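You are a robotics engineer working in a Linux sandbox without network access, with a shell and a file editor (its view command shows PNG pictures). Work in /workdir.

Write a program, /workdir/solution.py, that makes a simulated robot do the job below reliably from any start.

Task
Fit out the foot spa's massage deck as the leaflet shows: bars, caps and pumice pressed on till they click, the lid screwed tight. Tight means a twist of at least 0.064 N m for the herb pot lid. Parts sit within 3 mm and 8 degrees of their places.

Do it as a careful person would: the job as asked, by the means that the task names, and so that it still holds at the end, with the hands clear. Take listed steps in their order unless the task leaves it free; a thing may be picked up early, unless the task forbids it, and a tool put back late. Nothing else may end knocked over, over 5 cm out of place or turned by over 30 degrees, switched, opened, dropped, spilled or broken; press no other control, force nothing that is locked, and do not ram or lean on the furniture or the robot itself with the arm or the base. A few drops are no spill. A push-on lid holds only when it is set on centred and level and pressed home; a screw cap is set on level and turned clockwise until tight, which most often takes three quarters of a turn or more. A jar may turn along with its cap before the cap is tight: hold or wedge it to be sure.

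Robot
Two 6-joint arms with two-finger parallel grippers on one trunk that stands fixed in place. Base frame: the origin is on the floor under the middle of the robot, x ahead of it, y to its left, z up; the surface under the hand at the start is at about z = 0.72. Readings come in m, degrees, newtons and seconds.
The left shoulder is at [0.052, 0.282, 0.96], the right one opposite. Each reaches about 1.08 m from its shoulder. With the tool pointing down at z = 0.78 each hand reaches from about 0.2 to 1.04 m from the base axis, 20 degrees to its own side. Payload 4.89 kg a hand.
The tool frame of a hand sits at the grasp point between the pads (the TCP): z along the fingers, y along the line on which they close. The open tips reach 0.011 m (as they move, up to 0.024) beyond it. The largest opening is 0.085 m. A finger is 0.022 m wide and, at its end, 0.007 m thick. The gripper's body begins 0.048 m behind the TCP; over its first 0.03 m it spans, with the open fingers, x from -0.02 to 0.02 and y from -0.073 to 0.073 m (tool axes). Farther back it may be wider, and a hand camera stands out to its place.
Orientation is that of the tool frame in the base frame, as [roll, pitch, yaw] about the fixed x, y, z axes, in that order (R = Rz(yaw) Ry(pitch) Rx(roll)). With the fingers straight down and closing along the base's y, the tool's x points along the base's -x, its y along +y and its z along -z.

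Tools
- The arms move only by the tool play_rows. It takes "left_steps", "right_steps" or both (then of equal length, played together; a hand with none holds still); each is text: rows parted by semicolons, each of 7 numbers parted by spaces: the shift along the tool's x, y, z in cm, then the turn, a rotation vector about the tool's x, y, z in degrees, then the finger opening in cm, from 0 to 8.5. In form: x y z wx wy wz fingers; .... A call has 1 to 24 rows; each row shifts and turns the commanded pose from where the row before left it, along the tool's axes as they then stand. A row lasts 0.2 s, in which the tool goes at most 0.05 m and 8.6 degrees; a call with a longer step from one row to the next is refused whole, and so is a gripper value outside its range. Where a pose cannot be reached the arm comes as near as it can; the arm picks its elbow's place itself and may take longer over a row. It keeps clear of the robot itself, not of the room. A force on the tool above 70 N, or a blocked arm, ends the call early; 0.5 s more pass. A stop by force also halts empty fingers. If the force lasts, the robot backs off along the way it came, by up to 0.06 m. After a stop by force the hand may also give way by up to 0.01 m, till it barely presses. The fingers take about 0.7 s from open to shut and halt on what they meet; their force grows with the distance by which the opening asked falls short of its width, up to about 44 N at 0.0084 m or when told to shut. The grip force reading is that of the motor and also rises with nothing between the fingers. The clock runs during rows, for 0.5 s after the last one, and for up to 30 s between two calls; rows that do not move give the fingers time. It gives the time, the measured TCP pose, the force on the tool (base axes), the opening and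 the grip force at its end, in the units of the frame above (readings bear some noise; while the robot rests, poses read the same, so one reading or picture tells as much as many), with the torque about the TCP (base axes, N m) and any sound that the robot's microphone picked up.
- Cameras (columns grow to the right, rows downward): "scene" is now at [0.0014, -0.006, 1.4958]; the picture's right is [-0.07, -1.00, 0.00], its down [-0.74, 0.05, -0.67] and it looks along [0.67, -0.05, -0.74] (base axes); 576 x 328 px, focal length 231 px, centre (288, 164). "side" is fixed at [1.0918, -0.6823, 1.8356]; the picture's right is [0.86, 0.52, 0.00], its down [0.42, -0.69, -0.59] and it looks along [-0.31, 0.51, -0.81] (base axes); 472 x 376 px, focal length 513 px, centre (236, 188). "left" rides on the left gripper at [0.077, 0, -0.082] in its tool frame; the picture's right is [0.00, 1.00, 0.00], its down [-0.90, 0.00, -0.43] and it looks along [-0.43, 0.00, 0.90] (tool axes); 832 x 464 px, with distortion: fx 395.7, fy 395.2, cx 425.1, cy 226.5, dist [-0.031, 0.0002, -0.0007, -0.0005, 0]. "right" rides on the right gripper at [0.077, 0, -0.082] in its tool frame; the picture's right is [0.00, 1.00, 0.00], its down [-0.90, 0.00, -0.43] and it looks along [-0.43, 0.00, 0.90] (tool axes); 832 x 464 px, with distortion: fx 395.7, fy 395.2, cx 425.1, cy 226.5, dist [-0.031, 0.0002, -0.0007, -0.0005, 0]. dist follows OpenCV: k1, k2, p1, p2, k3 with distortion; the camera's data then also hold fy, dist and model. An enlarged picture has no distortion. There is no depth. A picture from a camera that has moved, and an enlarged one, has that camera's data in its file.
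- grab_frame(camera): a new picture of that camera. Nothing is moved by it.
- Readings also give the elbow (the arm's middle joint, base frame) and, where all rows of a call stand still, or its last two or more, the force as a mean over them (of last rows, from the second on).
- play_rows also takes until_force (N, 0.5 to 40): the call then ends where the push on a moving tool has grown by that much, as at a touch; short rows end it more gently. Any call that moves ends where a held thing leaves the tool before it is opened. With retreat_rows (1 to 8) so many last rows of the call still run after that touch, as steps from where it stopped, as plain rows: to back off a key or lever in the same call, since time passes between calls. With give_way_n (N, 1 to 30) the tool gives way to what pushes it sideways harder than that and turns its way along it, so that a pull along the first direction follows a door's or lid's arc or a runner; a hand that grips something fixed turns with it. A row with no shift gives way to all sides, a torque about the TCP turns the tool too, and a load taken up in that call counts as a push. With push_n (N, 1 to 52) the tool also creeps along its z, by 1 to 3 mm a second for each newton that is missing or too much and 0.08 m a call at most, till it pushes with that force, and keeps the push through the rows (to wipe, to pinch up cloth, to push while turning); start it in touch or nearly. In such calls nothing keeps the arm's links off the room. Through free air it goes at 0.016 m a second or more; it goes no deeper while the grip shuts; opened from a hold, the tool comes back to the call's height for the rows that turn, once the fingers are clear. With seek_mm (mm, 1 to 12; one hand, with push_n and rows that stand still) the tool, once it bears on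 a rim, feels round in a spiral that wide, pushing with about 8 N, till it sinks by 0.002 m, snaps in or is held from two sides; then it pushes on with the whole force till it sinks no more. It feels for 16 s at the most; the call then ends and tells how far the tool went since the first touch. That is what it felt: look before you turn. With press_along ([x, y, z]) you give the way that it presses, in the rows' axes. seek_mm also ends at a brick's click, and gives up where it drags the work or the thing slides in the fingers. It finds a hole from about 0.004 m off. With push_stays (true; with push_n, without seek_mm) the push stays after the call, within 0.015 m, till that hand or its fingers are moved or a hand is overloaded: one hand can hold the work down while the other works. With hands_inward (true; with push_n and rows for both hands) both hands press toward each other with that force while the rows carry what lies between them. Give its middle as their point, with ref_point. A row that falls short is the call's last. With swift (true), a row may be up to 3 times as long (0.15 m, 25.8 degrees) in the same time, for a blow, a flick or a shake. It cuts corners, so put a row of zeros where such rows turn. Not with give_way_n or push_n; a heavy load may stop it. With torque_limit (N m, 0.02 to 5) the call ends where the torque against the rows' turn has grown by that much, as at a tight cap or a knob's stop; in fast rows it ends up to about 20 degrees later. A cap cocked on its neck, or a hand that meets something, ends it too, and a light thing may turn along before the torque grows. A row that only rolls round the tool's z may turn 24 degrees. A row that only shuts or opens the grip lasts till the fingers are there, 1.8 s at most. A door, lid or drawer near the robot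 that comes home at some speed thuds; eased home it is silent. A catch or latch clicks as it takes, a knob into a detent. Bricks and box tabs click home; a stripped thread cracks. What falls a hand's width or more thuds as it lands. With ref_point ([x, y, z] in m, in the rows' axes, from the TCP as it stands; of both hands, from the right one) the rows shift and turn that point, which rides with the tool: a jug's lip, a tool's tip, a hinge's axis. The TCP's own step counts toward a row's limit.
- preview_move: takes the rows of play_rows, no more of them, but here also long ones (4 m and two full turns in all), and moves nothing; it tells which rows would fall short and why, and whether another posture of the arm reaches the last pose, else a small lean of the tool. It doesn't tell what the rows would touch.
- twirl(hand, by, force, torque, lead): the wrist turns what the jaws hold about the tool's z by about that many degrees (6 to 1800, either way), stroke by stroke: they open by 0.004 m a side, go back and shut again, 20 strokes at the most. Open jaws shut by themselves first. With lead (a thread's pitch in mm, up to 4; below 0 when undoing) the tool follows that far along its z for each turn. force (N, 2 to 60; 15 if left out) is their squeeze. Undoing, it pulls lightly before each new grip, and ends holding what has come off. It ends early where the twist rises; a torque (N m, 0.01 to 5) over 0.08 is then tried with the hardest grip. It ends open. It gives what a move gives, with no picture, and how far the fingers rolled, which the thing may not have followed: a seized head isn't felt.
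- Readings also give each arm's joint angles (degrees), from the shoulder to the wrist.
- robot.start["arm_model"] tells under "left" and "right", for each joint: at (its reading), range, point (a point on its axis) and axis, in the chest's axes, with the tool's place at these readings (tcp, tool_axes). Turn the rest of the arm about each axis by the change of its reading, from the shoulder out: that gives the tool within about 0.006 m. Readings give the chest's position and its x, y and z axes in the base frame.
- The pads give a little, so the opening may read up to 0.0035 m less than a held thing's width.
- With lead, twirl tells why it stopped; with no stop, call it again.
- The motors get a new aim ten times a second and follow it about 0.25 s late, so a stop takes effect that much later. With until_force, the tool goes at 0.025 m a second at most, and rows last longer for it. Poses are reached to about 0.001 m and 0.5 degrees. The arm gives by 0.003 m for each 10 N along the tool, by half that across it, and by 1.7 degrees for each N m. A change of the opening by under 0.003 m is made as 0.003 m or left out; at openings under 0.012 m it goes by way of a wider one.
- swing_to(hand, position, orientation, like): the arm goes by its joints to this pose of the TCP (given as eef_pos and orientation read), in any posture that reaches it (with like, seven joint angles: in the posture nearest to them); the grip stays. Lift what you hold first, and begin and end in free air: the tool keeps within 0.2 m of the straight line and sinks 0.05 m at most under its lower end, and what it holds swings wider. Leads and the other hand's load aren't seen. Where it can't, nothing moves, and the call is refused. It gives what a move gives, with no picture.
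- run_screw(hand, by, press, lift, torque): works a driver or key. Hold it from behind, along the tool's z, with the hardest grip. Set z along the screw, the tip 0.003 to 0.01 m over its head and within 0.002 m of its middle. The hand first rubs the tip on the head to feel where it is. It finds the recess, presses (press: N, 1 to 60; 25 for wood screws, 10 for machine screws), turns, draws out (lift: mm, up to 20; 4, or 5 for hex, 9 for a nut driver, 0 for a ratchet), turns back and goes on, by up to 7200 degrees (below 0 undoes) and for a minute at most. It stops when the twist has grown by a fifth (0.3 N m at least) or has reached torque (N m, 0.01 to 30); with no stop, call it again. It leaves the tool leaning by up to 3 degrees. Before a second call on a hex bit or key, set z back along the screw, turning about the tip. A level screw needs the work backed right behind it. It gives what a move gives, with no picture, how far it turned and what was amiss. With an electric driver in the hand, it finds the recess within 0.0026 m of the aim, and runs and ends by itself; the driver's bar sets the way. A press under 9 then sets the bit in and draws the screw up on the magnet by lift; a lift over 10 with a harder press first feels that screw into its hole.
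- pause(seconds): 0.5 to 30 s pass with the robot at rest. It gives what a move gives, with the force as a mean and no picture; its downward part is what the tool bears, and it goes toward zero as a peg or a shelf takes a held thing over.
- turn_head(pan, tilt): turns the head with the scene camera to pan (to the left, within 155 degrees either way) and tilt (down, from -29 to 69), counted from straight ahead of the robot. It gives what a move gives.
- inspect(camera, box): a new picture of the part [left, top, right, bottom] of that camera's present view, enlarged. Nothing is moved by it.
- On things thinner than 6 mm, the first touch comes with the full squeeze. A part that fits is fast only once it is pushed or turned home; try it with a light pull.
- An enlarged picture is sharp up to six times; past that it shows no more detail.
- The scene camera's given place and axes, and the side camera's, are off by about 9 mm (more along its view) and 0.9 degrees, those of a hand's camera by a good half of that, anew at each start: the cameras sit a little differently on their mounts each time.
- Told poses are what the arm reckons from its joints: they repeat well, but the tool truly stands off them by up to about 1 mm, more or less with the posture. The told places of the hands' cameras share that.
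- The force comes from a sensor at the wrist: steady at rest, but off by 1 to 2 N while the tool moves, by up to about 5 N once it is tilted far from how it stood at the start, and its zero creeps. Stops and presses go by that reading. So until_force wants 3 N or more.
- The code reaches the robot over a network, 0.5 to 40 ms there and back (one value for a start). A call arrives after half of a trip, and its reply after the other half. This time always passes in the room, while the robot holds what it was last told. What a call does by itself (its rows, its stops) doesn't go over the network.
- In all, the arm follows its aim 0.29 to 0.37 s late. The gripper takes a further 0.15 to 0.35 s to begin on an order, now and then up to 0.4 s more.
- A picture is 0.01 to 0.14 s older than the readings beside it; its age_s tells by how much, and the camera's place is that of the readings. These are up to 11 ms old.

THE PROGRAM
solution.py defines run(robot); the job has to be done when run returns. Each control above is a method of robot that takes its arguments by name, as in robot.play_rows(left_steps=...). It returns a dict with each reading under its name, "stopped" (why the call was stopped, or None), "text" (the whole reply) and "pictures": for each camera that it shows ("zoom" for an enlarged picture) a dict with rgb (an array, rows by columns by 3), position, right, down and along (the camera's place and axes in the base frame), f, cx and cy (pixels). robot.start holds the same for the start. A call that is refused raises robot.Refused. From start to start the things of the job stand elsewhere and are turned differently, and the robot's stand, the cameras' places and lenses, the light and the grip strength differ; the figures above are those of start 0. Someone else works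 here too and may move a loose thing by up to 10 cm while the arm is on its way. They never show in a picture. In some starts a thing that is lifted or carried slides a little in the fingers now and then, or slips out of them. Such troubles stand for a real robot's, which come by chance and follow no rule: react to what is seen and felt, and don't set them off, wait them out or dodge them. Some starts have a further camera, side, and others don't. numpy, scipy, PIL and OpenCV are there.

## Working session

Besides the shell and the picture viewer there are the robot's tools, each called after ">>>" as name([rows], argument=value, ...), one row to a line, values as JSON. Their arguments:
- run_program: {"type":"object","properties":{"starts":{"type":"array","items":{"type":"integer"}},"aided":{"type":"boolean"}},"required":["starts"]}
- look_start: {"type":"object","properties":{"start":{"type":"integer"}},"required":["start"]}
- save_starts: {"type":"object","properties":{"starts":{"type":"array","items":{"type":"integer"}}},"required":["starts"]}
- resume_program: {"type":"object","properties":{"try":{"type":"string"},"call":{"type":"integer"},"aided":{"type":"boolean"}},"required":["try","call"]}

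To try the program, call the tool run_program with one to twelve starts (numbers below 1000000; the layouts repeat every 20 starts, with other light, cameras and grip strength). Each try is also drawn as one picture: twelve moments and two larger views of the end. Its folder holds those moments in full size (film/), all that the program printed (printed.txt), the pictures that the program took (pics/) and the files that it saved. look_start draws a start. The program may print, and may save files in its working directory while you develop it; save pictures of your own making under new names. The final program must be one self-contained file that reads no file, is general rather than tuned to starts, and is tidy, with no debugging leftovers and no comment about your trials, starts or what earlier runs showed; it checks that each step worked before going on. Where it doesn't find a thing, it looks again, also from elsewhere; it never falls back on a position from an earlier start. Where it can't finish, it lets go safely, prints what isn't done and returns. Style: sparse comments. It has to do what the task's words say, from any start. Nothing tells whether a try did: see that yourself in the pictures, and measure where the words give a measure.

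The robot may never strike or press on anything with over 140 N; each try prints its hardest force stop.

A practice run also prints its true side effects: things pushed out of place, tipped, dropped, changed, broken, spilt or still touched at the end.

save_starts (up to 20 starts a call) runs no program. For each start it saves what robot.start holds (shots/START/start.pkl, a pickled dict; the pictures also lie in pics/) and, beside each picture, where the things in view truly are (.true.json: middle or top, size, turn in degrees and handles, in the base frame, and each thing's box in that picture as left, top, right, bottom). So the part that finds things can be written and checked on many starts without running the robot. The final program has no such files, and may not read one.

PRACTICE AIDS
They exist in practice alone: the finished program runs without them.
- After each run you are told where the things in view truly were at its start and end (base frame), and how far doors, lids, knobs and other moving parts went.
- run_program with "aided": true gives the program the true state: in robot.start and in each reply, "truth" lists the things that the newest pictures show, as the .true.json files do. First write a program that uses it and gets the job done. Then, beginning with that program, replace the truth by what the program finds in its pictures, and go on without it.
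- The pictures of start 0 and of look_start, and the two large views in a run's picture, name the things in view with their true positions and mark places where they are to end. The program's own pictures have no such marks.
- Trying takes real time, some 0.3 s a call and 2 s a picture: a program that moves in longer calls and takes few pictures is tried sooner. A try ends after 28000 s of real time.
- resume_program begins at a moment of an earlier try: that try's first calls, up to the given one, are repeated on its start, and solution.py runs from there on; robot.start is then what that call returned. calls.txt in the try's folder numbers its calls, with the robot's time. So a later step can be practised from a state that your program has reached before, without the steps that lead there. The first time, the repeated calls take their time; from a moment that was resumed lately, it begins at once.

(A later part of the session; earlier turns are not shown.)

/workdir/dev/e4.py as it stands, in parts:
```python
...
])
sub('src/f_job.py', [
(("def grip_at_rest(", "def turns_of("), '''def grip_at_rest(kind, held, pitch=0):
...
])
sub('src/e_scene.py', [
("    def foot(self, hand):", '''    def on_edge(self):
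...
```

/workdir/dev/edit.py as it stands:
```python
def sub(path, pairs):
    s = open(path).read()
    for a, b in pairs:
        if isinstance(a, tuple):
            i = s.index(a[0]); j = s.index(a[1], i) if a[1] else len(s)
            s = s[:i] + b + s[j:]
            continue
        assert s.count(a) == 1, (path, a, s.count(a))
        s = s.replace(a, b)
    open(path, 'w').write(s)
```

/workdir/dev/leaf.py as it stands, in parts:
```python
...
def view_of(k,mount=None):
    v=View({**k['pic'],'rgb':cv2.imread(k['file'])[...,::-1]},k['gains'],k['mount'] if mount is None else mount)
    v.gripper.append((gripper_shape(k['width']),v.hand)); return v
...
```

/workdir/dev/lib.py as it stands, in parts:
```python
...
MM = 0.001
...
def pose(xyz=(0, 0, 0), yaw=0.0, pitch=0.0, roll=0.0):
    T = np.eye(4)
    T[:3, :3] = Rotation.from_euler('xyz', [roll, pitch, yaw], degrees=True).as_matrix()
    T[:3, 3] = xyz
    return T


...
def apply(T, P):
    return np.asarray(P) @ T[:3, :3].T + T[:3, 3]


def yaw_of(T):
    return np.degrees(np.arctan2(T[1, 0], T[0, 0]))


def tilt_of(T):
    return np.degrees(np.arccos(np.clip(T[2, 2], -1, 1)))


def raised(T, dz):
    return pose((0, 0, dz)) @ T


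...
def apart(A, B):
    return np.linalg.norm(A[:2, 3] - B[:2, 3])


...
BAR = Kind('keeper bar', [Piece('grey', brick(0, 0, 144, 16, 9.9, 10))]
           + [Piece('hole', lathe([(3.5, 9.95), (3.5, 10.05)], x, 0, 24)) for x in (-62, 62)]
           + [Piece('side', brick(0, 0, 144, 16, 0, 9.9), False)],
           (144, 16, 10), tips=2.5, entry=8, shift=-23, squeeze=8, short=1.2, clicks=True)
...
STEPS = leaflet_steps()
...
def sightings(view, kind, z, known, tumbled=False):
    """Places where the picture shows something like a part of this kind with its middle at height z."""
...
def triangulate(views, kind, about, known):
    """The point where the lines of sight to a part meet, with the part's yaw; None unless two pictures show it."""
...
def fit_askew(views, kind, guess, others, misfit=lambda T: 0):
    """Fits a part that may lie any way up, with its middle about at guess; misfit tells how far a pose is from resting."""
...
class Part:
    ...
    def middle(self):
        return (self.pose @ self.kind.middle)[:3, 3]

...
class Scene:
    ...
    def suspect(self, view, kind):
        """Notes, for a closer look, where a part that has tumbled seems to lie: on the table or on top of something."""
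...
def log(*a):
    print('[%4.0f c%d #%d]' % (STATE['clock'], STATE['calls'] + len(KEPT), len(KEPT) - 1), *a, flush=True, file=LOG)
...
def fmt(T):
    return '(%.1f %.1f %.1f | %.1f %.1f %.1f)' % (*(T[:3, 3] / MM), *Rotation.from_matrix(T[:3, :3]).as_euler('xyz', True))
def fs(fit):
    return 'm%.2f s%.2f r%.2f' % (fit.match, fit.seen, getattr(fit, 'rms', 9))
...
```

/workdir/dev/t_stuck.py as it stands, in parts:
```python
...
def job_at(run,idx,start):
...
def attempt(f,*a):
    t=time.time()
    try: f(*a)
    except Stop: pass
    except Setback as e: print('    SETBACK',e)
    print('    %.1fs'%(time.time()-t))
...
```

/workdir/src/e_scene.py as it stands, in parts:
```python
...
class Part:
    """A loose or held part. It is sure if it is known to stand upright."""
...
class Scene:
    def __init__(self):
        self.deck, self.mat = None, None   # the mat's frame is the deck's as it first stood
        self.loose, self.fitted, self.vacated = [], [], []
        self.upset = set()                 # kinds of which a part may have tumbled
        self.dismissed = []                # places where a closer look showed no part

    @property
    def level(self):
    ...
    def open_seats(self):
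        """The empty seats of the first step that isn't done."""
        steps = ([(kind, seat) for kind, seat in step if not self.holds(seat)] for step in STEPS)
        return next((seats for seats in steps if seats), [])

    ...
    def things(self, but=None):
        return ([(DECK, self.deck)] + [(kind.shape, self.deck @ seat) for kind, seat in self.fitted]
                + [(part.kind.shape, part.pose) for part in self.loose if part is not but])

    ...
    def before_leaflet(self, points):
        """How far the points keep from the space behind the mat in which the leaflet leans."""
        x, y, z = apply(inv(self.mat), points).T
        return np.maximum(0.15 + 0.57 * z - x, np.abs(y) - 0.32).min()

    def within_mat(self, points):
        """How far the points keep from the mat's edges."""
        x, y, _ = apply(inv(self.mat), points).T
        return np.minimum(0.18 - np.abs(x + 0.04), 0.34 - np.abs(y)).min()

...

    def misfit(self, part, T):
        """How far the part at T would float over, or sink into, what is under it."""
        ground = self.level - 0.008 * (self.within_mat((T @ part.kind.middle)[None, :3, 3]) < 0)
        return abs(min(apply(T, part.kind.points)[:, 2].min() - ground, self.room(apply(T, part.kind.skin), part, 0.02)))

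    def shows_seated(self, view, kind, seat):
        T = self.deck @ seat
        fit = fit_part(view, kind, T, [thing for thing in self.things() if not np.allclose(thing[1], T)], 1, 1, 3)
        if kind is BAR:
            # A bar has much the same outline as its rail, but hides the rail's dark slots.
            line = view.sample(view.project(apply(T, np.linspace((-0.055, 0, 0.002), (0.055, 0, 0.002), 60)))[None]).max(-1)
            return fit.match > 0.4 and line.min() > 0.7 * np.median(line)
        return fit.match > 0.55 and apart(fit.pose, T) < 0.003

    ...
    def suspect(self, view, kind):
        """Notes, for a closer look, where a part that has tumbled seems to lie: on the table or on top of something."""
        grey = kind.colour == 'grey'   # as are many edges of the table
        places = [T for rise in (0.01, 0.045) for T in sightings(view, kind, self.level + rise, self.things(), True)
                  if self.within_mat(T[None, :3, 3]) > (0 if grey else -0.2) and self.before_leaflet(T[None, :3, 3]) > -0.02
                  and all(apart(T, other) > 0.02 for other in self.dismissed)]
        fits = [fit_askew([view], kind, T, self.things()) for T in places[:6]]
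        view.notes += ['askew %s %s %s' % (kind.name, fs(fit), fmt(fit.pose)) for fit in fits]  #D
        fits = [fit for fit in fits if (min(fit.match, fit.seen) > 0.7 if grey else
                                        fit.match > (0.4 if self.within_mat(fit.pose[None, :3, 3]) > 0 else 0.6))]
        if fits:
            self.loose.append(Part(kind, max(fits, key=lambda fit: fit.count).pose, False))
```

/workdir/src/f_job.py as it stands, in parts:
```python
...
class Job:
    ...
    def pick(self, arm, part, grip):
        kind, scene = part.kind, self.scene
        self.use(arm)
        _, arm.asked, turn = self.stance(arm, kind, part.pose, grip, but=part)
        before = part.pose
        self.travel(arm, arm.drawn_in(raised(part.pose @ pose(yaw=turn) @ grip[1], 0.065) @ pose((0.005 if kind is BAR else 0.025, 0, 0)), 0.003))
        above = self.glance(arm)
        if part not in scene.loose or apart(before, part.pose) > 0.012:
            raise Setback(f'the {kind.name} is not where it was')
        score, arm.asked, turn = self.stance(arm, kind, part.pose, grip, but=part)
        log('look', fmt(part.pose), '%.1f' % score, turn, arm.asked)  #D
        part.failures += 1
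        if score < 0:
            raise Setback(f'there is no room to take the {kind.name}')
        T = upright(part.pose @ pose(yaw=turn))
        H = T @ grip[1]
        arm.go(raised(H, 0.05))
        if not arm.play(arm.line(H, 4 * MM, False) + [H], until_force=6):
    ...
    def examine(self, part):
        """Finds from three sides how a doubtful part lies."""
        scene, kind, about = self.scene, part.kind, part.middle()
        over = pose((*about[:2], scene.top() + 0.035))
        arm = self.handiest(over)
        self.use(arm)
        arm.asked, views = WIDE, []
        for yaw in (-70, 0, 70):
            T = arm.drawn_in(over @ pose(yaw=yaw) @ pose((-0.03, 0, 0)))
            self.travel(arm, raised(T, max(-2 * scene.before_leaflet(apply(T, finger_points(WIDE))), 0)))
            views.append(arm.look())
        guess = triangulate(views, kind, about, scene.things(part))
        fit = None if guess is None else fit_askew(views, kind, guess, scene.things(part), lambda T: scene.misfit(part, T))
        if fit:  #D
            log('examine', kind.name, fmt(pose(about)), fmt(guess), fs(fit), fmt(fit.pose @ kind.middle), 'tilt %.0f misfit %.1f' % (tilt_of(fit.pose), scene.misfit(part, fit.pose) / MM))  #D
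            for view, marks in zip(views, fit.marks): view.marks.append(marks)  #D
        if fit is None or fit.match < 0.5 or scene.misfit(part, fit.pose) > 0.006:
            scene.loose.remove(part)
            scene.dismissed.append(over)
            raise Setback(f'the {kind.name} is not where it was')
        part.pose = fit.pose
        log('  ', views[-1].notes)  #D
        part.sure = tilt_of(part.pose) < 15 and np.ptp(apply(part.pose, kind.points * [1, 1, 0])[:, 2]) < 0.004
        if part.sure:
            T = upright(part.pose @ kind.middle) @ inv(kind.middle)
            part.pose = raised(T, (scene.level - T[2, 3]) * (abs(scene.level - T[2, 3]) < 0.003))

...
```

```bash
cd /workdir && for s in 10 13; do echo "=== $s"; grep -E "INJECT|SETBACK|examine|== |REVIEW|nudged" runs/023_start$s/log.txt | tail -n 62 | head -n 34 | cut -c1-210; done
```

```text
=== 10
[ 340 c167 #47] == right keeper bar (654.8 14.9 728.4 | 0.0 0.0 91.4) -> (80.0 0.0 38.6 | 0.0 0.0 90.0) 0
[ 350 c171 #48] SETBACK a finger met something at the keeper bar
[ 374 c182 #53] examine keeper bar (632.2 73.8 733.4 | 0.0 0.0 0.0) (632.8 70.9 736.9 | 0.0 0.0 90.0) m1.00 s0.99 r0.03 (632.2 73.8 732.7 | 0.2 0.0 91.3) tilt 0 misfit 0.8
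[ 374 c182 #53] == right keeper bar (601.3 -164.7 728.4 | 0.0 0.0 90.8) -> (80.0 0.0 38.6 | 0.0 0.0 90.0) 0
[ 396 c191 #55] INJECT keeper bar (-193.2 -91.9 80.8 | -0.1 -0.1 -89.6)
[ 396 c191 #55] SETBACK injected
[ 421 c204 #60] examine keeper bar (600.6 -162.6 733.4 | 0.0 0.0 0.0) (600.6 -165.8 737.3 | 0.0 0.0 90.0) m0.99 s0.99 r0.04 (600.8 -162.9 732.6 | 0.4 0.1 90.4) tilt 0 misfit 1.0
[ 421 c204 #60] == right keeper bar (600.8 -162.9 728.4 | 0.0 0.0 90.4) -> (80.0 0.0 38.6 | 0.0 0.0 90.0) 0
[ 441 c212 #62] SETBACK the right arm was stopped on its way
[ 467 c225 #67] examine keeper bar (606.4 -159.0 733.4 | 0.0 0.0 0.0) (606.9 -159.9 736.0 | 0.0 0.0 84.0) m0.99 s0.99 r0.04 (606.6 -159.2 732.5 | 0.4 0.1 86.7) tilt 0 misfit 1.0
[ 467 c225 #67] == right keeper bar (606.6 -159.2 728.4 | 0.0 0.0 86.7) -> (80.0 0.0 38.6 | 0.0 0.0 90.0) 0
[ 510 c248 #71] == right keeper bar (601.2 15.5 728.4 | 0.0 0.0 90.9) -> (0.0 0.0 38.6 | 0.0 0.0 90.0) 0
[ 556 c271 #75] == right keeper bar (632.1 73.0 728.4 | 0.0 0.0 91.3) -> (-80.0 0.0 38.6 | 0.0 0.0 90.0) 0
[ 596 c293 #79] == right heel disc (669.4 155.4 728.4 | 0.0 0.0 -0.0) -> (-46.0 108.0 14.0 | 0.0 0.0 0.0) 0
[ 625 c309 #83] == left heel disc (643.3 229.3 728.4 | 0.0 0.0 0.0) -> (46.0 108.0 14.0 | 0.0 0.0 0.0) 0
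[ 652 c321 #86] INJECT heel disc (-150.3 279.1 84.2 | -0.0 0.0 -0.3)
[ 652 c321 #86] SETBACK injected
[ 675 c334 #91] examine heel disc (644.4 228.2 735.9 | 0.0 0.0 0.0) (644.2 228.5 736.8 | 0.0 0.0 0.0) m1.00 s1.00 r0.08 (643.8 228.4 736.2 | 0.6 -0.0 89.9) tilt 1 misfit 0.1
[ 675 c334 #91] == left heel disc (643.8 228.4 729.4 | 0.0 0.0 89.9) -> (46.0 108.0 14.0 | 0.0 0.0 0.0) 0
[ 707 c350 #95] == left disc cap (654.4 -179.7 729.3 | 0.0 0.0 -0.0) -> (46.0 108.0 27.1 | 0.0 0.0 0.0) 0
[ 723 c359 #97] INJECT disc cap (30.9 91.1 83.8 | -0.2 0.2 0.3)
[ 723 c359 #97] SETBACK injected
[ 747 c372 #102] examine disc cap (754.2 -50.2 780.6 | 0.0 0.0 0.0) (754.8 -50.0 777.8 | 0.0 0.0 0.0) m0.95 s1.00 r0.10 (753.9 -50.4 780.4 | 1.6 -2.8 -45.7) tilt 3 misfit 0.2
[ 747 c372 #102] == left disc cap (753.9 -50.4 773.4 | 0.0 0.0 -45.7) -> (46.0 108.0 27.1 | 0.0 0.0 0.0) 0
[ 764 c381 #104] INJECT disc cap (39.1 99.2 83.6 | -0.0 0.0 -0.2)
[ 764 c381 #104] SETBACK injected
[ 788 c394 #109] examine disc cap (762.3 -24.9 756.6 | 0.0 0.0 0.0) (761.9 -26.2 759.4 | 0.0 0.0 0.0) m0.69 s0.68 r0.08 (764.4 -24.7 752.8 | 1.4 83.1 43.0) tilt 83 misfit 0.4
[ 788 c394 #109] SETBACK the disc cap is out of reach or wedged
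[ 813 c405 #114] examine disc cap (764.4 -24.7 752.8 | 0.0 0.0 0.0) (763.2 -25.9 757.3 | 0.0 0.0 0.0) m0.71 s0.67 r0.15 (764.3 -24.7 752.6 | 1.7 82.8 43.0) tilt 83 misfit 0.6
[ 813 c405 #114] SETBACK the disc cap is out of reach or wedged
[ 839 c416 #119] examine disc cap (764.3 -24.7 752.6 | 0.0 0.0 0.0) (762.4 -26.4 758.7 | 0.0 0.0 0.0) m0.69 s0.67 r0.10 (764.3 -24.5 752.6 | 2.6 83.5 43.8) tilt 84 misfit 0.5
[ 839 c416 #119] SETBACK the disc cap is out of reach or wedged
[ 865 c427 #124] examine disc cap (764.3 -24.5 752.6 | 0.0 0.0 0.0) (762.3 -26.1 758.7 | 0.0 0.0 0.0) m0.70 s0.68 r0.09 (764.5 -24.6 752.7 | 1.2 82.9 42.8) tilt 83 misfit 0.5
[ 865 c427 #124] SETBACK the disc cap is out of reach or wedged
=== 13
[ 118 c57 #18] examine ribbed roller (662.1 -112.0 755.1 | 0.0 0.0 0.0) (661.1 -112.8 759.7 | 0.0 0.0 120.0) m0.95 s0.93 r0.14 (661.9 -112.5 755.2 | 0.7 -0.1 107.5) tilt 1 misfit 0.7
[ 118 c57 #18] == shift right ribbed roller 10.8 (661.9 -112.5 742.2 | 0.0 0.0 107.5) (0.0 0.0 20.0 | 0.0 0.0 90.0) -> (715.0 -15.2 728.6 | 0.0 0.0 -179.9)
[ 158 c74 #21] == right ribbed roller (715.0 -14.4 729.4 | 0.0 0.0 -179.9) -> (40.0 -46.0 18.2 | 0.0 0.0 0.0) 0
[ 189 c91 #25] == right ribbed roller (714.9 45.2 728.5 | 0.0 0.0 -0.1) -> (40.0 46.0 18.2 | 0.0 0.0 0.0) 0
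[ 217 c107 #29] == right ribbed roller (715.1 104.9 728.5 | 0.0 0.0 -0.1) -> (-40.0 -46.0 18.2 | 0.0 0.0 0.0) 0
[ 247 c123 #33] == right studded roller (573.1 123.4 728.5 | 0.0 0.0 122.8) -> (-40.0 0.0 18.2 | 0.0 0.0 0.0) 0
[ 261 c131 #35] INJECT studded roller (-64.2 238.3 86.5 | 0.3 0.0 -43.0)
[ 261 c131 #35] SETBACK injected
[ 284 c144 #40] examine studded roller (706.5 200.7 729.9 | 0.0 0.0 0.0) (702.9 198.3 737.5 | 0.0 0.0 135.0) m0.94 s1.00 r0.36 (703.5 198.9 733.3 | -0.9 -1.6 128.9) tilt 2 misfit 0.9
[ 284 c144 #40] == right studded roller (703.5 198.9 720.3 | 0.0 0.0 128.9) -> (-40.0 0.0 18.2 | 0.0 0.0 0.0) 0
[ 318 c161 #44] == right ribbed roller (605.2 -15.2 728.5 | 0.0 0.0 0.1) -> (-40.0 46.0 18.2 | 0.0 0.0 0.0) 0
[ 345 c177 #48] == right keeper bar (504.6 -133.6 728.5 | 0.0 0.0 91.3) -> (80.0 0.0 38.6 | 0.0 0.0 90.0) 0
[ 390 c200 #52] == right keeper bar (451.8 -133.6 728.5 | 0.0 0.0 90.8) -> (0.0 0.0 38.6 | 0.0 0.0 90.0) 0
[ 405 c208 #54] INJECT keeper bar (-193.4 88.0 85.1 | -0.1 -0.2 -89.0)
[ 405 c208 #54] SETBACK injected
[ 430 c221 #59] examine keeper bar (451.5 -134.0 733.5 | 0.0 0.0 0.0) (451.7 -134.2 737.1 | 0.0 0.0 90.0) m0.97 s1.00 r0.05 (451.7 -134.2 732.7 | 0.6 -0.1 91.0) tilt 1 misfit 1.0
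[ 430 c221 #59] == right keeper bar (451.7 -134.2 728.5 | 0.0 0.0 91.0) -> (0.0 0.0 38.6 | 0.0 0.0 90.0) 0
[ 458 c232 #61] INJECT keeper bar (-2.7 -22.6 83.7 | -0.1 -0.4 87.9)
[ 458 c232 #61] SETBACK injected
[ 487 c245 #66] SETBACK the keeper bar is not where it was
[ 509 c256 #71] examine keeper bar (487.6 -191.1 818.1 | 0.0 0.0 0.0) (411.6 -176.4 743.1 | 0.0 0.0 90.0) m0.41 s0.93 r0.02 (411.6 -155.6 719.5 | 0.1 -0.2 89.9) tilt 0 misfit 6.3
[ 509 c256 #71] SETBACK the keeper bar is not where it was
[ 520 c261 #73] == right keeper bar (451.4 -314.0 728.5 | 0.0 0.0 90.6) -> (0.0 0.0 38.6 | 0.0 0.0 90.0) 0
[ 548 c271 #75] SETBACK the hand met something on its way down
[ 592 c288 #80] examine keeper bar (504.9 -134.5 733.5 | 0.0 0.0 0.0) (504.7 -135.6 737.8 | 0.0 0.0 90.0) m1.00 s1.00 r0.05 (504.3 -134.9 733.1 | 1.0 -0.1 91.6) tilt 1 misfit 0.7
[ 610 c295 #83] examine keeper bar (432.6 -77.1 782.2 | 0.0 0.0 0.0) (395.3 -55.0 780.7 | 0.0 0.0 90.0) m0.41 s0.91 r0.06 (406.8 -22.4 760.8 | 0.6 0.3 89.8) tilt 1 misfit 20.0
[ 610 c295 #83] SETBACK the keeper bar is not where it was
[ 621 c300 #85] == right keeper bar (504.0 -135.0 728.5 | 0.0 0.0 91.5) -> (0.0 0.0 38.6 | 0.0 0.0 90.0) 0
[ 652 c310 #87] SETBACK the hand met something on its way down
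[ 695 c327 #92] examine keeper bar (504.9 -134.5 733.5 | 0.0 0.0 0.0) (505.5 -133.8 734.2 | 0.0 0.0 90.0) m1.00 s1.00 r0.10 (504.6 -134.8 733.0 | 0.8 -0.2 91.6) tilt 1 misfit 0.9
[ 714 c334 #95] examine keeper bar (432.5 -77.1 781.7 | 0.0 0.0 0.0) (395.2 -56.9 783.8 | 0.0 0.0 90.0) m0.42 s0.90 r0.06 (407.2 -20.5 760.5 | -0.4 0.1 89.9) tilt 0 misfit 20.0
[ 714 c334 #95] SETBACK the keeper bar is not where it was
[ 726 c339 #97] == right keeper bar (504.3 -134.6 728.5 | 0.0 0.0 91.5) -> (0.0 0.0 38.6 | 0.0 0.0 90.0) 0
[ 756 c349 #99] SETBACK the hand met something on its way down
```

```bash
cd /workdir && python3 dev/show.py 023_start16 107 108 113 114 -s 0.8 -c 2 -n
```

```text
(no output)
```

View /workdir/pics/m1.png

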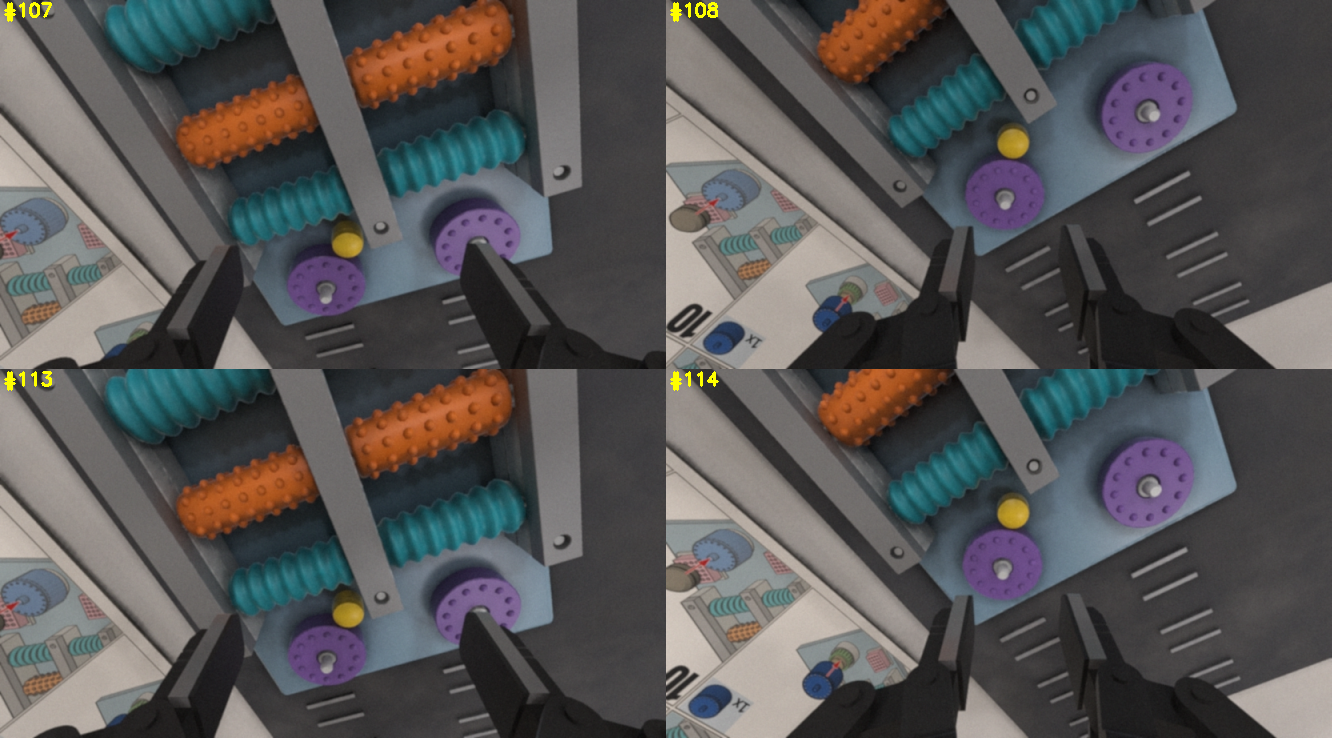

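```bash
cd /workdir && sed -n '/c167 #47/,/c171 #48/p;/c204 #60\] ==/,/c212 #62/p' runs/023_start10/log.txt | cut -c1-260
```

```text
[ 340 c167 #47]   survey m0.77 s0.91 r0.08 (794.3 -49.9 728.4 | -0.0 -0.0 0.1)
[ 340 c167 #47] == right keeper bar (654.8 14.9 728.4 | 0.0 0.0 91.4) -> (80.0 0.0 38.6 | 0.0 0.0 90.0) 0
[ 345 c169 #48] look (654.4 15.5 728.4 | 0.0 0.0 91.4) 13.0 180 0.034
[ 350 c171 #48]    ~ stopped in row 14 (right hand): touch
[ 421 c204 #60] == right keeper bar (600.8 -162.9 728.4 | 0.0 0.0 90.4) -> (80.0 0.0 38.6 | 0.0 0.0 90.0) 0
[ 432 c207 #61] look (600.6 -162.5 728.4 | 0.0 0.0 90.5) 13.0 180 0.034
[ 438 c210 #62]   around m1.00 s0.86 r0.04 vs above (-0.1 0.4 -0.0 | 0.0 -0.0 0.0) z error -0.2
[ 440 c211 #62]   grip F[0.3 0.2 0.8] T[0.   0.03 0.01] w15.8 g28 16.0
[ 440 c211 #62]   load (23.1 0.0 -25.2 | 0.0 0.0 0.0)
[ 441 c212 #62]    ~ stopped in row 3 (right hand): the held thing left the tool; the commanded pose is now the measured one
```

```bash
cd /workdir && sed -n '/c232 #61\] INJECT/,/c271 #75/p' runs/023_start13/log.txt | cut -c1-220; python3 dev/show.py 023_start13 62 63 66 72 76 77 -s 0.8 -c 2 -v | cut -c1-400
```

```text
[ 458 c232 #61] INJECT keeper bar (-2.7 -22.6 83.7 | -0.1 -0.4 87.9)
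[ 458 c232 #61] SETBACK injected
[ 473 c239 #63]   survey m0.84 s0.79 r0.08 (644.7 -199.7 728.5 | 0.0 -0.0 -0.0)
[ 487 c245 #66] SETBACK the keeper bar is not where it was
[ 495 c250 #68]   survey m0.81 s0.84 r0.08 (644.9 -200.1 728.5 | 0.0 -0.0 -0.0)
[ 509 c256 #71] examine keeper bar (487.6 -191.1 818.1 | 0.0 0.0 0.0) (411.6 -176.4 743.1 | 0.0 0.0 90.0) m0.41 s0.93 r0.02 (411.6 -155.6 719.5 | 0.1 -0.2 89.9) tilt 0 misfit 6.3
[ 509 c256 #71] SETBACK the keeper bar is not where it was
[ 520 c261 #73]   survey m0.80 s0.84 r0.08 (644.6 -199.7 728.5 | 0.0 -0.0 -0.0)
[ 520 c261 #73] == right keeper bar (451.4 -314.0 728.5 | 0.0 0.0 90.6) -> (0.0 0.0 38.6 | 0.0 0.0 90.0) 0
[ 530 c263 #74] look (451.9 -314.6 728.5 | 0.0 0.0 90.7) 13.0 180 0.034
[ 535 c266 #75]   around m0.96 s0.86 r0.08 vs above (0.5 -0.2 -0.0 | 0.0 -0.0 -0.0) z error 1.2
[ 537 c267 #75]   grip F[-0.1  0.  -0.2] T[-0.01 -0.01  0.04] w16.0 g32 16.0
[ 537 c267 #75]   load (22.9 -0.0 -26.7 | 0.0 0.0 0.0)
[ 548 c271 #75]    ~ stopped in row 2 (right hand): touch
62
  disc cap m1.00 s1.00 h0.00 [ 498.1 -243.6  728.5]
  keeper bar m0.69 s1.00 h0.00 [ 422.9 -196.9  728.5]
  keeper bar m0.46 s0.83 h0.00 [ 810.9 -190.5  728.5]
  keeper bar m0.47 s0.69 h0.00 [781.3 -28.5 728.5]
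  pumice m0.12 s0.69 h0.00 [795.7 -28.4 728.5]
  pumice m0.10 s1.00 h0.00 [ 420.9 -148.8  728.5]
  pumice m0.16 s0.86 h0.00 [ 436.6 -224.4  728.5]
  askew keeper bar m0.57 s0.51 r0.02 (778.4 -23.8 734.5 | -3.1 -5.6 93.2)
  askew keeper bar m0.88 s0.86 r0.01 (484.1 -200.5 802.2 | 96.4 0.2 90.1)
  askew keeper bar m0.83 s1.00 r0.12 (640.1 -189.0 775.9 | 1.2 6.9 78.9)
  askew keeper bar m0.56 s0.64 r0.02 (751.8 -76.5 766.4 | 89.8 3.1 88.1)
63
  disc cap m1.00 s1.00 h0.00 [ 522.5 -357.5  728.5]
  herb basket m0.99 s1.00 h0.00 [ 669.4 -444.3  728.5]
  lid m0.97 s1.00 h0.00 [ 586.5 -422.8  728.5]
  keeper bar m0.40 s1.00 h0.00 [ 808.  -176.4  728.5]
  keeper bar m0.37 s0.76 h0.00 [776.8  49.8 728.5]
  keeper bar m0.18 s0.83 h0.00 [ 794.4 -290.1  728.5]
  keeper bar m0.16 s0.66 h0.00 [ 774.4 -473.6  728.5]
  pumice m0.42 s0.40 h0.00 [795.8  22.2 728.5]
  pumice m0.28 s1.00 h0.00 [ 746.8 -519.9  728.5]
  pumice m0.30 s1.00 h0.00 [748.  101.  728.5]
  pumice m0.29 s0.29 h0.00 [ 795.9 -477.3  728.5]
  pumice m0.00 s0.32 h0.00 [ 765.8 -102.5  728.5]
66
72
  heel disc m0.93 s1.00 h0.00 [505.    0.6 728.5]
  disc cap m1.00 s1.00 h0.00 [ 497.7 -243.9  728.5]
  keeper bar m0.57 s0.64 h0.00 [413.2   9.4 728.5]
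  keeper bar m0.38 s1.00 h0.00 [ 413.  -203.   728.5]
  keeper bar m0.52 s0.71 h0.00 [413.2 -71.8 728.5]
  keeper bar m0.08 s0.80 h0.15 [ 424.7 -258.1  728.5]
  keeper bar m0.06 s1.00 h0.09 [ 387.7 -197.8  728.5]
  pumice m0.14 s1.00 h0.00 [ 402.2 -204.1  728.5]
  pumice m0.17 s1.00 h0.00 [ 411.3 -240.2  728.5]
  pumice m0.42 s0.52 h0.00 [402.2  67.4 728.5]
  pumice m0.25 s1.00 h0.00 [ 308.1 -147.7  728.5]
  pumice m0.23 s0.77 h0.00 [ 402.  -121.7  728.5]
  pumice m0.30 s0.48 h0.00 [402.4  31.2 728.5]
76
  disc cap m1.00 s1.00 h0.00 [ 522.3 -357.2  728.5]
  disc cap m0.96 s1.00 h0.00 [ 497.7 -243.8  728.5]
  keeper bar m0.87 s0.65 h0.00 [432.6 -50.1 777. ]
  keeper bar m0.38 s1.00 h0.00 [ 416.2 -213.7  728.5]
  keeper bar m0.05 s0.76 h0.00 [ 394.9 -226.9  728.5]
  keeper bar m0.13 s1.00 h0.00 [353.  -60.9 728.5]
  pumice m0.15 s0.77 h0.00 [ 402.6 -240.8  728.5]
  pumice m0.12 s0.71 h0.00 [ 403.9 -202.7  728.5]
  pumice m0.13 s0.95 h0.00 [423.2 -24.1 728.5]
  pumice m0.12 s1.00 h0.00 [423.3 -61.  728.5]
  pumice m0.33 s0.76 h0.00 [ 824.9 -276.2  728.5]
  askew keeper bar m0.59 s0.53 r0.04 (547.5 -231.8 736.9 | 88.2 21.8 85.3)
  askew keeper bar m0.82 s0.92 r0.01 (432.6 -77.1 777.2 | 0.5 -0.2 89.9)
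  askew keeper bar m0.76 s1.00 r0.02 (431.8 -187.0 776.1 | 2.0 0.7 90.2)
77
  disc cap m1.00 s1.00 h0.00 [ 522.5 -357.5  728.5]
  herb basket m0.99 s1.00 h0.00 [ 669.5 -444.5  728.5]
  lid m0.99 s1.00 h0.00 [ 586.6 -423.   728.5]
  keeper bar m0.10 s1.00 h0.07 [ 818.9 -176.7  728.5]
  keeper bar m0.15 s0.95 h0.00 [ 796.6 -284.   728.5]
  keeper bar m0.17 s0.64 h0.00 [ 776.4 -473.4  728.5]
  pumice m0.37 s0.40 h0.00 [795.8  21.3 728.5]
  pumice m0.12 s0.33 h0.00 [ 784.4 -459.7  728.5]
  pumice m0.23 s0.87 h0.00 [ 795.7 -338.9  728.5]
  pumice m0.07 s0.32 h0.00 [ 772.8 -106.3  728.5]
```

View /workdir/pics/m1.png

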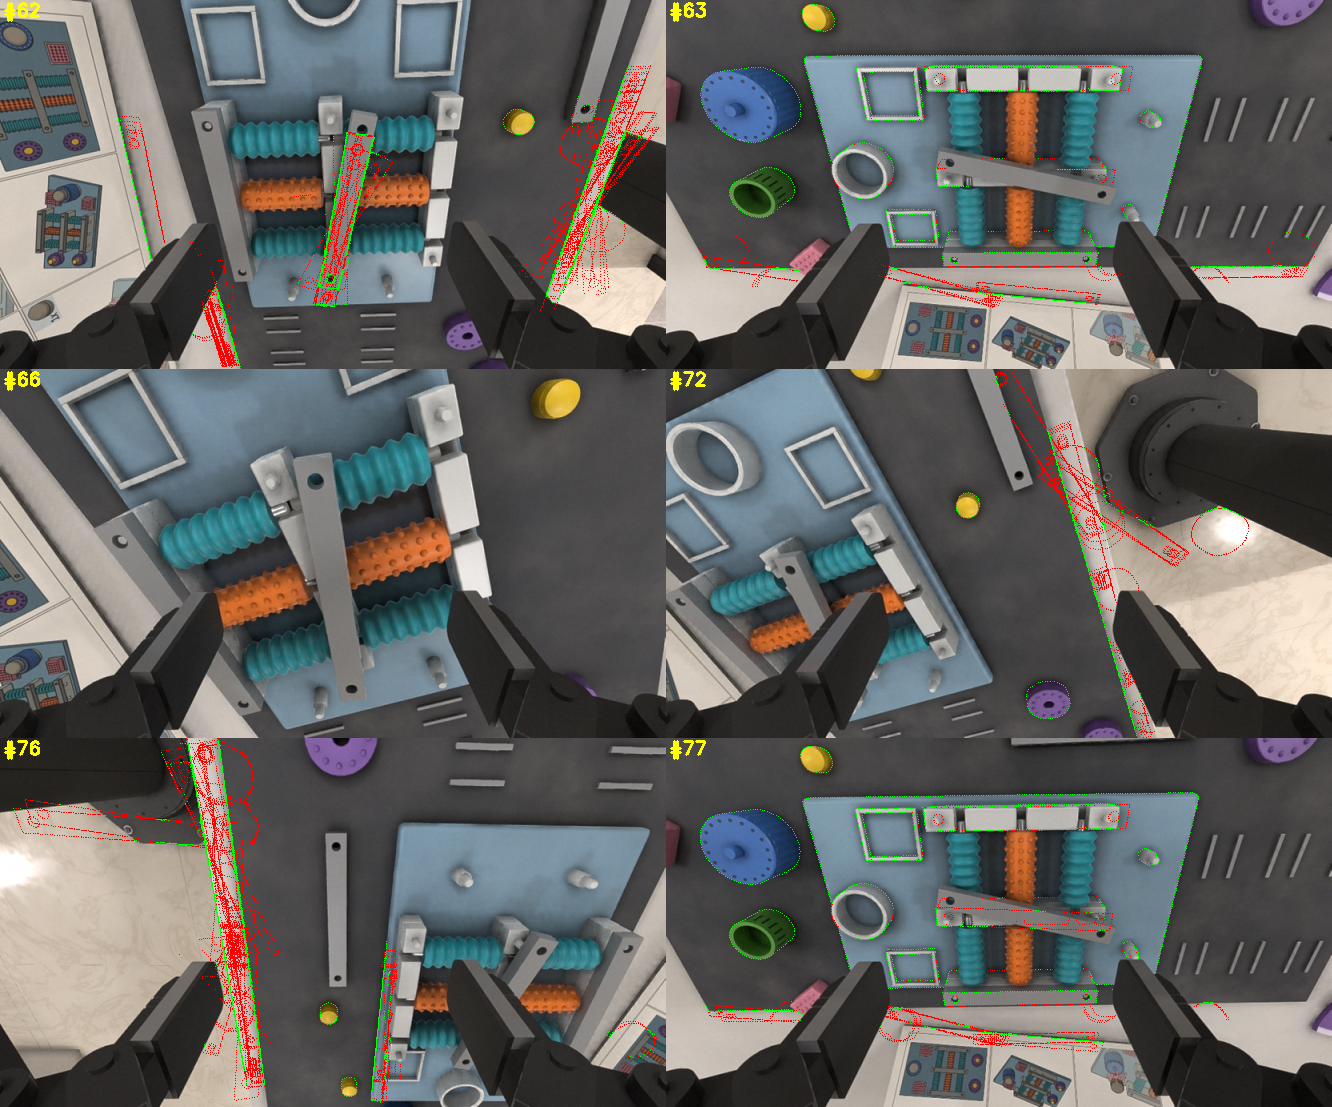

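```bash
cd /workdir && cp -r src src_v023 && cat > /tmp/e1.py <<'EOF'
import sys; sys.path.insert(0,'dev')
from edit import sub
sub('src/e_scene.py', [
("""        self.dismissed = []                # places where a closer look showed no part
""", """        self.dismissed = []                # places where a closer look showed no part
        self.elusive = []                  # places where a part didn't show clearly as it was to be taken
"""),
(("    def misfit(self, part, T):", "    def shows_seated"), '''    def misfit(self, part, T):
        """How far the part at T would float over, or sink into, what is under it."""
        lowest, room = apply(T, part.kind.points)[:, 2].min() - self.level, self.room(apply(T, part.kind.skin), part, 0.02)
        may_be_off_mat = self.within_mat((T @ part.kind.middle)[None, :3, 3]) < 0.04
        return min(abs(min(lowest + step, room)) for step in (0, 0.008 * may_be_off_mat))

'''),
(("        grey = kind.colour == 'grey'   # as are many edges of the table", None), '''        grey = kind.colour == 'grey'   # as are the rails and many edges of the table
        places = [T for rise in (0.01, 0.045) for T in sightings(view, kind, self.level + rise, self.things(), True)
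                  if self.within_mat(T[None, :3, 3]) > (0 if grey else -0.2) and self.before_leaflet(T[None, :3, 3]) > -0.02][:6]
        places += [raised(self.deck @ seat @ kind.middle, 0.005) for other, seat in self.open_seats() if other is kind and grey]
        part = Part(kind, None, False)
        fits = [fit_askew([view], kind, T, self.things(), lambda T: self.misfit(part, T) * grey) for T in places]
        view.notes += ['askew %s %s %s %.1f' % (kind.name, fs(fit), fmt(fit.pose), self.misfit(part, fit.pose) / MM) for fit in fits]  #D
        fits = [fit for fit in fits if all(apart(fit.pose, T) > 0.02 for T in self.dismissed)
                and (min(fit.match, fit.seen) > 0.7 and self.misfit(part, fit.pose) < 0.008 if grey else
                     fit.match > (0.4 if self.within_mat(fit.pose[None, :3, 3]) > 0 else 0.6))]
        if fits:
            part.pose = max(fits, key=lambda fit: fit.count).pose
            self.loose.append(part)
'''),
])
sub('src/f_job.py', [
("""        if part not in scene.loose or apart(before, part.pose) > 0.012:
""", """        if part not in scene.loose or apart(before, part.pose) > 0.012:
            scene.elusive.append(before)
"""),
(("        guess = triangulate(views, kind, about, scene.things(part))", "        if fit is None or"), '''        starts = [T for T in (triangulate(views, kind, about, scene.things(part)), pose(about, yaw_of(part.pose))) if T is not None]
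        for start in starts:
            fit = fit_askew(views, kind, start, scene.things(part), lambda T: scene.misfit(part, T))
            log('examine', kind.name, fmt(pose(about)), fmt(start), fs(fit), fmt(fit.pose @ kind.middle), 'tilt %.0f misfit %.1f' % (tilt_of(fit.pose), scene.misfit(part, fit.pose) / MM))  #D
            for view, marks in zip(views, getattr(fit, 'marks', [])): view.marks.append(marks)  #D
            if fit.match > 0.5 and scene.misfit(part, fit.pose) < 0.006:
                break
        else:
'''),
("""        if fit is None or fit.match < 0.5 or scene.misfit(part, fit.pose) > 0.006:
""", ""),
("""        part.sure = tilt_of(part.pose) < 15 and np.ptp(apply(part.pose, kind.points * [1, 1, 0])[:, 2]) < 0.004
""", """        part.sure = (tilt_of(part.pose) < 15 and np.ptp(apply(part.pose, kind.points * [1, 1, 0])[:, 2]) < 0.004
                     and sum(apart(T, part.pose) < 0.006 for T in scene.elusive) < 2)
"""),
])
EOF
python3 /tmp/e1.py && python3 build.py && sed -n '/def examine/,/def set_right/p' src/f_job.py && cat dev/t_hover.py | head -50
```

```text
    def examine(self, part):
        """Finds from three sides how a doubtful part lies."""
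        scene, kind, about = self.scene, part.kind, part.middle()
        over = pose((*about[:2], scene.top() + 0.035))
        arm = self.handiest(over)
        self.use(arm)
        arm.asked, views = WIDE, []
        for yaw in (-70, 0, 70):
            T = arm.drawn_in(over @ pose(yaw=yaw) @ pose((-0.03, 0, 0)))
            self.travel(arm, raised(T, max(-2 * scene.before_leaflet(apply(T, finger_points(WIDE))), 0)))
            views.append(arm.look())
        starts = [T for T in (triangulate(views, kind, about, scene.things(part)), pose(about, yaw_of(part.pose))) if T is not None]
        for start in starts:
            fit = fit_askew(views, kind, start, scene.things(part), lambda T: scene.misfit(part, T))
            log('examine', kind.name, fmt(pose(about)), fmt(start), fs(fit), fmt(fit.pose @ kind.middle), 'tilt %.0f misfit %.1f' % (tilt_of(fit.pose), scene.misfit(part, fit.pose) / MM))  #D
            for view, marks in zip(views, getattr(fit, 'marks', [])): view.marks.append(marks)  #D
            if fit.match > 0.5 and scene.misfit(part, fit.pose) < 0.006:
                break
        else:
            scene.loose.remove(part)
            scene.dismissed.append(over)
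            raise Setback(f'the {kind.name} is not where it was')
        part.pose = fit.pose
        log('  ', views[-1].notes)  #D
        part.sure = (tilt_of(part.pose) < 15 and np.ptp(apply(part.pose, kind.points * [1, 1, 0])[:, 2]) < 0.004
                     and sum(apart(T, part.pose) < 0.006 for T in scene.elusive) < 2)
        if part.sure:
            T = upright(part.pose @ kind.middle) @ inv(kind.middle)
            part.pose = raised(T, (scene.level - T[2, 3]) * (abs(scene.level - T[2, 3]) < 0.003))

    def set_right(self, part):
import sys; sys.path.insert(0,'dev')
from leaf import *
import glob
BY={k.name:k for k in KINDS}
def nums(s): return [float(v) for v in re.findall(r'-?\d+\.?\d*',s)]
def P(s):
    v=nums(s); return pose(np.array(v[:3])*MM,v[5],v[4],v[3])
def events(prefix):
    out=[]
    for run in sorted(glob.glob(f'runs/{prefix}*')):
        K=load(run); cur=None
        for l in open(run+'/log.txt'):
            m=re.match(r'\[ *\d+ c\d+ #(\d+)\] +(.*)',l)
            if not m: continue
            i,t=int(m.group(1)),m.group(2)
            m=re.match(r'== (left|right) ([a-z ]+) (\(.*?\)) -> (\(.*?\))',t)
            if m: cur=dict(run=run,K=K,st=run.split('start')[1],side=m.group(1),kind=BY[m.group(2)],seat=P(m.group(4)),gaps=[]); out.append(cur)
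            elif t.startswith('== shift'): cur={'gaps':[]}
            elif cur is None: continue
            elif t.startswith('look'): cur['above']=i; cur['look']=P(t[:t.index(')')]); cur['turn']=nums(t[t.index(')'):])[1]
            elif t.startswith('around'): cur['around']=i
            elif t.startswith('load'): cur['load']=P(t)
            elif t.startswith('held'): cur['hover']=i; cur['heldline']=t
            elif t.startswith('deck m'): cur['shift']=P(t[t.index('at seat'):]); cur['deck']=P(t[t.index('('):t.index(')')])
            elif t.startswith('gap'): cur['gaps'].append(nums(t)[:6])
            elif t.startswith('seated'): cur['seated']=i
            elif t.startswith('SETBACK'): cur.setdefault('setback',t[8:])
    return out
def scene_of(k):
    deck,loose,fitted=pickle.loads(k['ctx']); s=Scene(); s.deck=s.mat=deck
    s.loose=[Part(BY[n],T) for n,T in loose]; s.fitted=[(BY[n],T) for n,T in fitted]; return s
def edge_strength(view,world,normals):
    uv=view.project(world)
    a=np.log(view.sample(uv-1.0*normals)+10)-np.log(view.sample(uv+1.0*normals)+10)
    d=np.linalg.norm(a,axis=-1)
    return d/(d+0.25)
if __name__=='__main__':
    for e in events('010'):
        if not e['gaps'] or e['gaps'][0][2]>8 and e['kind'] is BAR: continue
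        if e['kind'].name.split()[-1] not in sys.argv[1:]: continue
        k=e['K'][e['hover']]; v=view_of(k); s=scene_of(k)
        others=s.things()[1:]+[(gripper_shape(k['width']),v.hand),(e['kind'].shape,v.hand@e['load'])]
        D=e['deck']; pts,nrm,col,_=outline(v,DECK,D,others,4); W=apply(D,pts)
        S=(D@e['seat'])[:3,3]; near=np.linalg.norm(W-S,axis=1)<0.11; W,nrm=W[near],nrm[near]
        g=np.arange(-2.5,2.6,.25); X,Y,Z=np.meshgrid(g,g,np.arange(-1.5,1.6,.25),indexing='ij')
        off=np.c_[X.ravel(),Y.ravel(),Z.ravel()]*MM
        sc=edge_strength(v,W[None]+(off@v.hand[:3,:3].T)[:,None],nrm).mean(1)
        b=sc.argmax(); z0=np.where(np.abs(off[:,2])<1e-6,sc,0).argmax(); c=np.linalg.norm(off,axis=1).argmin()
        print('%s%s %-8s yaw%4.0f n%3d best %s %.2f  z0 %s %.2f  now %.2f | %s'%(e['st'],e['side'][0],e['kind'].name[:8],yaw_of(v.hand),len(W),(off[b]/MM).round(2),sc[b],(off[z0,:2]/MM).round(2),sc[z0],sc[c],' '.join('%.1f,%.1f%s'%(g[3],g[4],'*' if g[2]<2 else '') for g in e['gaps'])))
```

```bash
cd /workdir && cat > dev/t_bar13.py <<'EOF'
import sys; sys.path.insert(0,'dev')
from t_stuck import *
def fix(job):
    s=job.scene
    s.fitted=[(k,next(seat for st in STEPS for kk,seat in st if kk is k and np.allclose(seat,T))) for k,T in s.fitted]
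for i in (62,63,68,73,76,77):
    job,K=job_at('runs/023_start13',i,13); fix(job); s=job.scene
    s.loose=[p for p in s.loose if abs(p.pose[2,3]-s.level)<0.002]
    v=view_of(K[i]); s.upset={BAR}; n=len(s.loose); t=time.time(); s.suspect(v,BAR); print(i,*v.notes,[fmt(p.pose) for p in s.loose[n:]],'%.1fs'%(time.time()-t),sep='\n   ')
    if i==63: p=s.loose[-1]; keep_=job
job=keep_; s=job.scene
vs=[view_of(K[i]) for i in (64,65,66)]
print(triangulate(vs,BAR,p.middle(),s.things(p)))
f=fit_askew(vs,BAR,pose(p.middle(),yaw_of(p.pose)),s.things(p),lambda T:s.misfit(p,T)); print(fs(f),fmt(f.pose@BAR.middle),'%.0f'%tilt_of(f.pose),'%.1f'%(s.misfit(p,f.pose)/MM))
p.pose=f.pose; attempt(job.set_right,p)
EOF
python3 dev/t_bar13.py
```

```text
62
   askew keeper bar m0.57 s0.51 r0.02 (778.4 -23.8 734.5 | -3.1 -5.6 93.2) 1.4
   askew keeper bar m0.72 s1.00 r0.02 (441.9 -189.8 747.8 | -4.8 1.2 91.1) 9.5
   askew keeper bar m0.83 s1.00 r0.13 (640.3 -189.2 776.2 | 0.1 7.0 78.9) 0.1
   askew keeper bar m0.53 s0.64 r0.02 (757.2 -77.4 769.6 | -4.1 21.1 76.6) 11.2
   askew keeper bar m0.47 s0.78 r0.10 (644.8 -202.5 760.2 | 0.5 -6.7 90.0) 4.5
   askew keeper bar m0.76 s1.00 r0.11 (583.2 -219.5 823.0 | 92.0 7.9 92.8) 20.0
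   ['(640.3 -189.2 776.2 | 0.1 7.0 78.9)']
   5.4s
63
   askew keeper bar m0.45 s0.70 r0.04 (769.1 63.6 738.1 | -3.1 -15.2 104.2) 1.8
   askew keeper bar m0.44 s0.78 r0.04 (774.8 -481.3 731.0 | -4.0 -15.2 104.0) 8.9
   askew keeper bar m0.63 s1.00 r0.09 (763.4 -198.4 782.8 | -8.6 28.3 47.7) 4.6
   askew keeper bar m0.42 s0.73 r0.02 (728.2 35.7 764.9 | 89.4 -13.8 102.7) 11.5
   askew keeper bar m0.34 s0.68 r0.05 (737.3 -434.0 764.7 | 90.1 18.2 72.3) 0.3
   askew keeper bar m0.88 s1.00 r0.04 (638.0 -195.6 772.7 | 0.8 -1.6 77.5) 0.9
   askew keeper bar m0.76 s1.00 r0.10 (561.6 -208.1 777.1 | -2.4 -2.3 90.3) 2.6
   ['(561.6 -208.1 777.1 | -2.4 -2.3 90.3)']
   6.3s
68
   askew keeper bar m0.33 s0.80 r0.02 (764.6 -508.0 724.0 | 0.1 3.1 86.8) 2.2
   askew keeper bar m0.46 s0.70 r0.05 (769.7 63.7 737.9 | -3.0 -15.6 104.6) 2.5
   askew keeper bar m0.58 s1.00 r0.08 (767.5 -196.1 779.6 | -6.9 26.9 50.1) 0.7
   askew keeper bar m0.42 s0.64 r0.04 (734.8 34.1 758.2 | 2.7 -20.7 109.9) 3.8
   askew keeper bar m0.35 s0.67 r0.03 (738.4 -433.4 764.1 | 90.1 17.9 72.5) 0.2
   askew keeper bar m0.86 s1.00 r0.05 (638.3 -196.1 772.7 | 0.5 -1.7 77.6) 0.8
   askew keeper bar m0.74 s1.00 r0.09 (561.8 -208.0 777.5 | -2.2 -0.7 90.0) 3.4
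   ['(561.8 -208.0 777.5 | -2.2 -0.7 90.0)']
   6.1s
73
   askew keeper bar m0.41 s0.75 r0.04 (773.5 -477.3 731.9 | -1.7 -13.4 102.1) 5.5
   askew keeper bar m0.43 s0.89 r0.04 (770.3 63.1 735.2 | 3.5 -4.1 93.7) 1.0
   askew keeper bar m0.49 s1.00 r0.02 (768.4 -191.3 774.5 | 79.1 20.3 59.2) 2.0
   askew keeper bar m0.45 s0.66 r0.03 (730.1 31.0 773.3 | 91.4 -22.2 111.5) 9.9
   askew keeper bar m0.33 s0.67 r0.03 (737.7 -432.3 763.9 | 91.4 22.0 68.2) 2.0
   askew keeper bar m0.87 s1.00 r0.04 (637.8 -195.6 773.0 | 0.9 -1.2 77.4) 1.1
   askew keeper bar m0.75 s1.00 r0.08 (561.4 -207.6 777.8 | -2.3 -0.2 90.0) 3.3
   ['(561.4 -207.6 777.8 | -2.3 -0.2 90.0)']
   5.9s
76
   askew keeper bar m0.59 s0.53 r0.04 (547.5 -231.8 736.9 | 88.2 21.8 85.3) 25.8
   askew keeper bar m0.82 s0.92 r0.01 (432.6 -77.1 777.2 | 0.5 -0.2 89.9) 20.0
   askew keeper bar m0.76 s1.00 r0.02 (431.8 -187.0 776.1 | 2.0 0.7 90.2) 20.0
   askew keeper bar m1.00 s0.61 r0.04 (638.2 -196.2 772.1 | 1.0 -1.7 76.2) 0.0
   askew keeper bar m0.73 s1.00 r0.13 (549.1 -184.9 800.6 | -2.2 -8.8 93.0) 14.8
   []
   4.0s
77
   askew keeper bar m0.46 s0.77 r0.05 (773.6 -482.6 732.4 | -2.4 -11.9 100.8) 3.5
   askew keeper bar m0.55 s1.00 r0.04 (771.6 -193.1 775.4 | -4.5 25.4 52.4) 3.7
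   askew keeper bar m0.33 s0.67 r0.04 (733.5 -440.0 769.1 | 90.4 19.3 71.4) 1.1
   askew keeper bar m0.42 s0.70 r0.03 (727.7 36.7 765.7 | 90.4 -18.0 107.0) 7.2
   askew keeper bar m0.85 s1.00 r0.04 (638.0 -195.3 772.7 | 0.9 -1.9 76.4) 0.1
   askew keeper bar m0.75 s1.00 r0.09 (561.4 -207.6 778.1 | -1.7 0.6 89.9) 3.8
   ['(561.4 -207.6 778.1 | -1.7 0.6 89.9)']
   5.1s
None
m0.38 s0.78 r0.03 (561.0 -206.4 777.8 | 0.2 0.4 89.9) 0 1.0
    == right right keeper bar (561.0 -214.3 798.1 | 0.0 30.0 -90.0) w 16.3 wanted 30 -> (514.9 -131.6 753.8 | -0.0 30.4 90.0) 20.9
    1.5s
```

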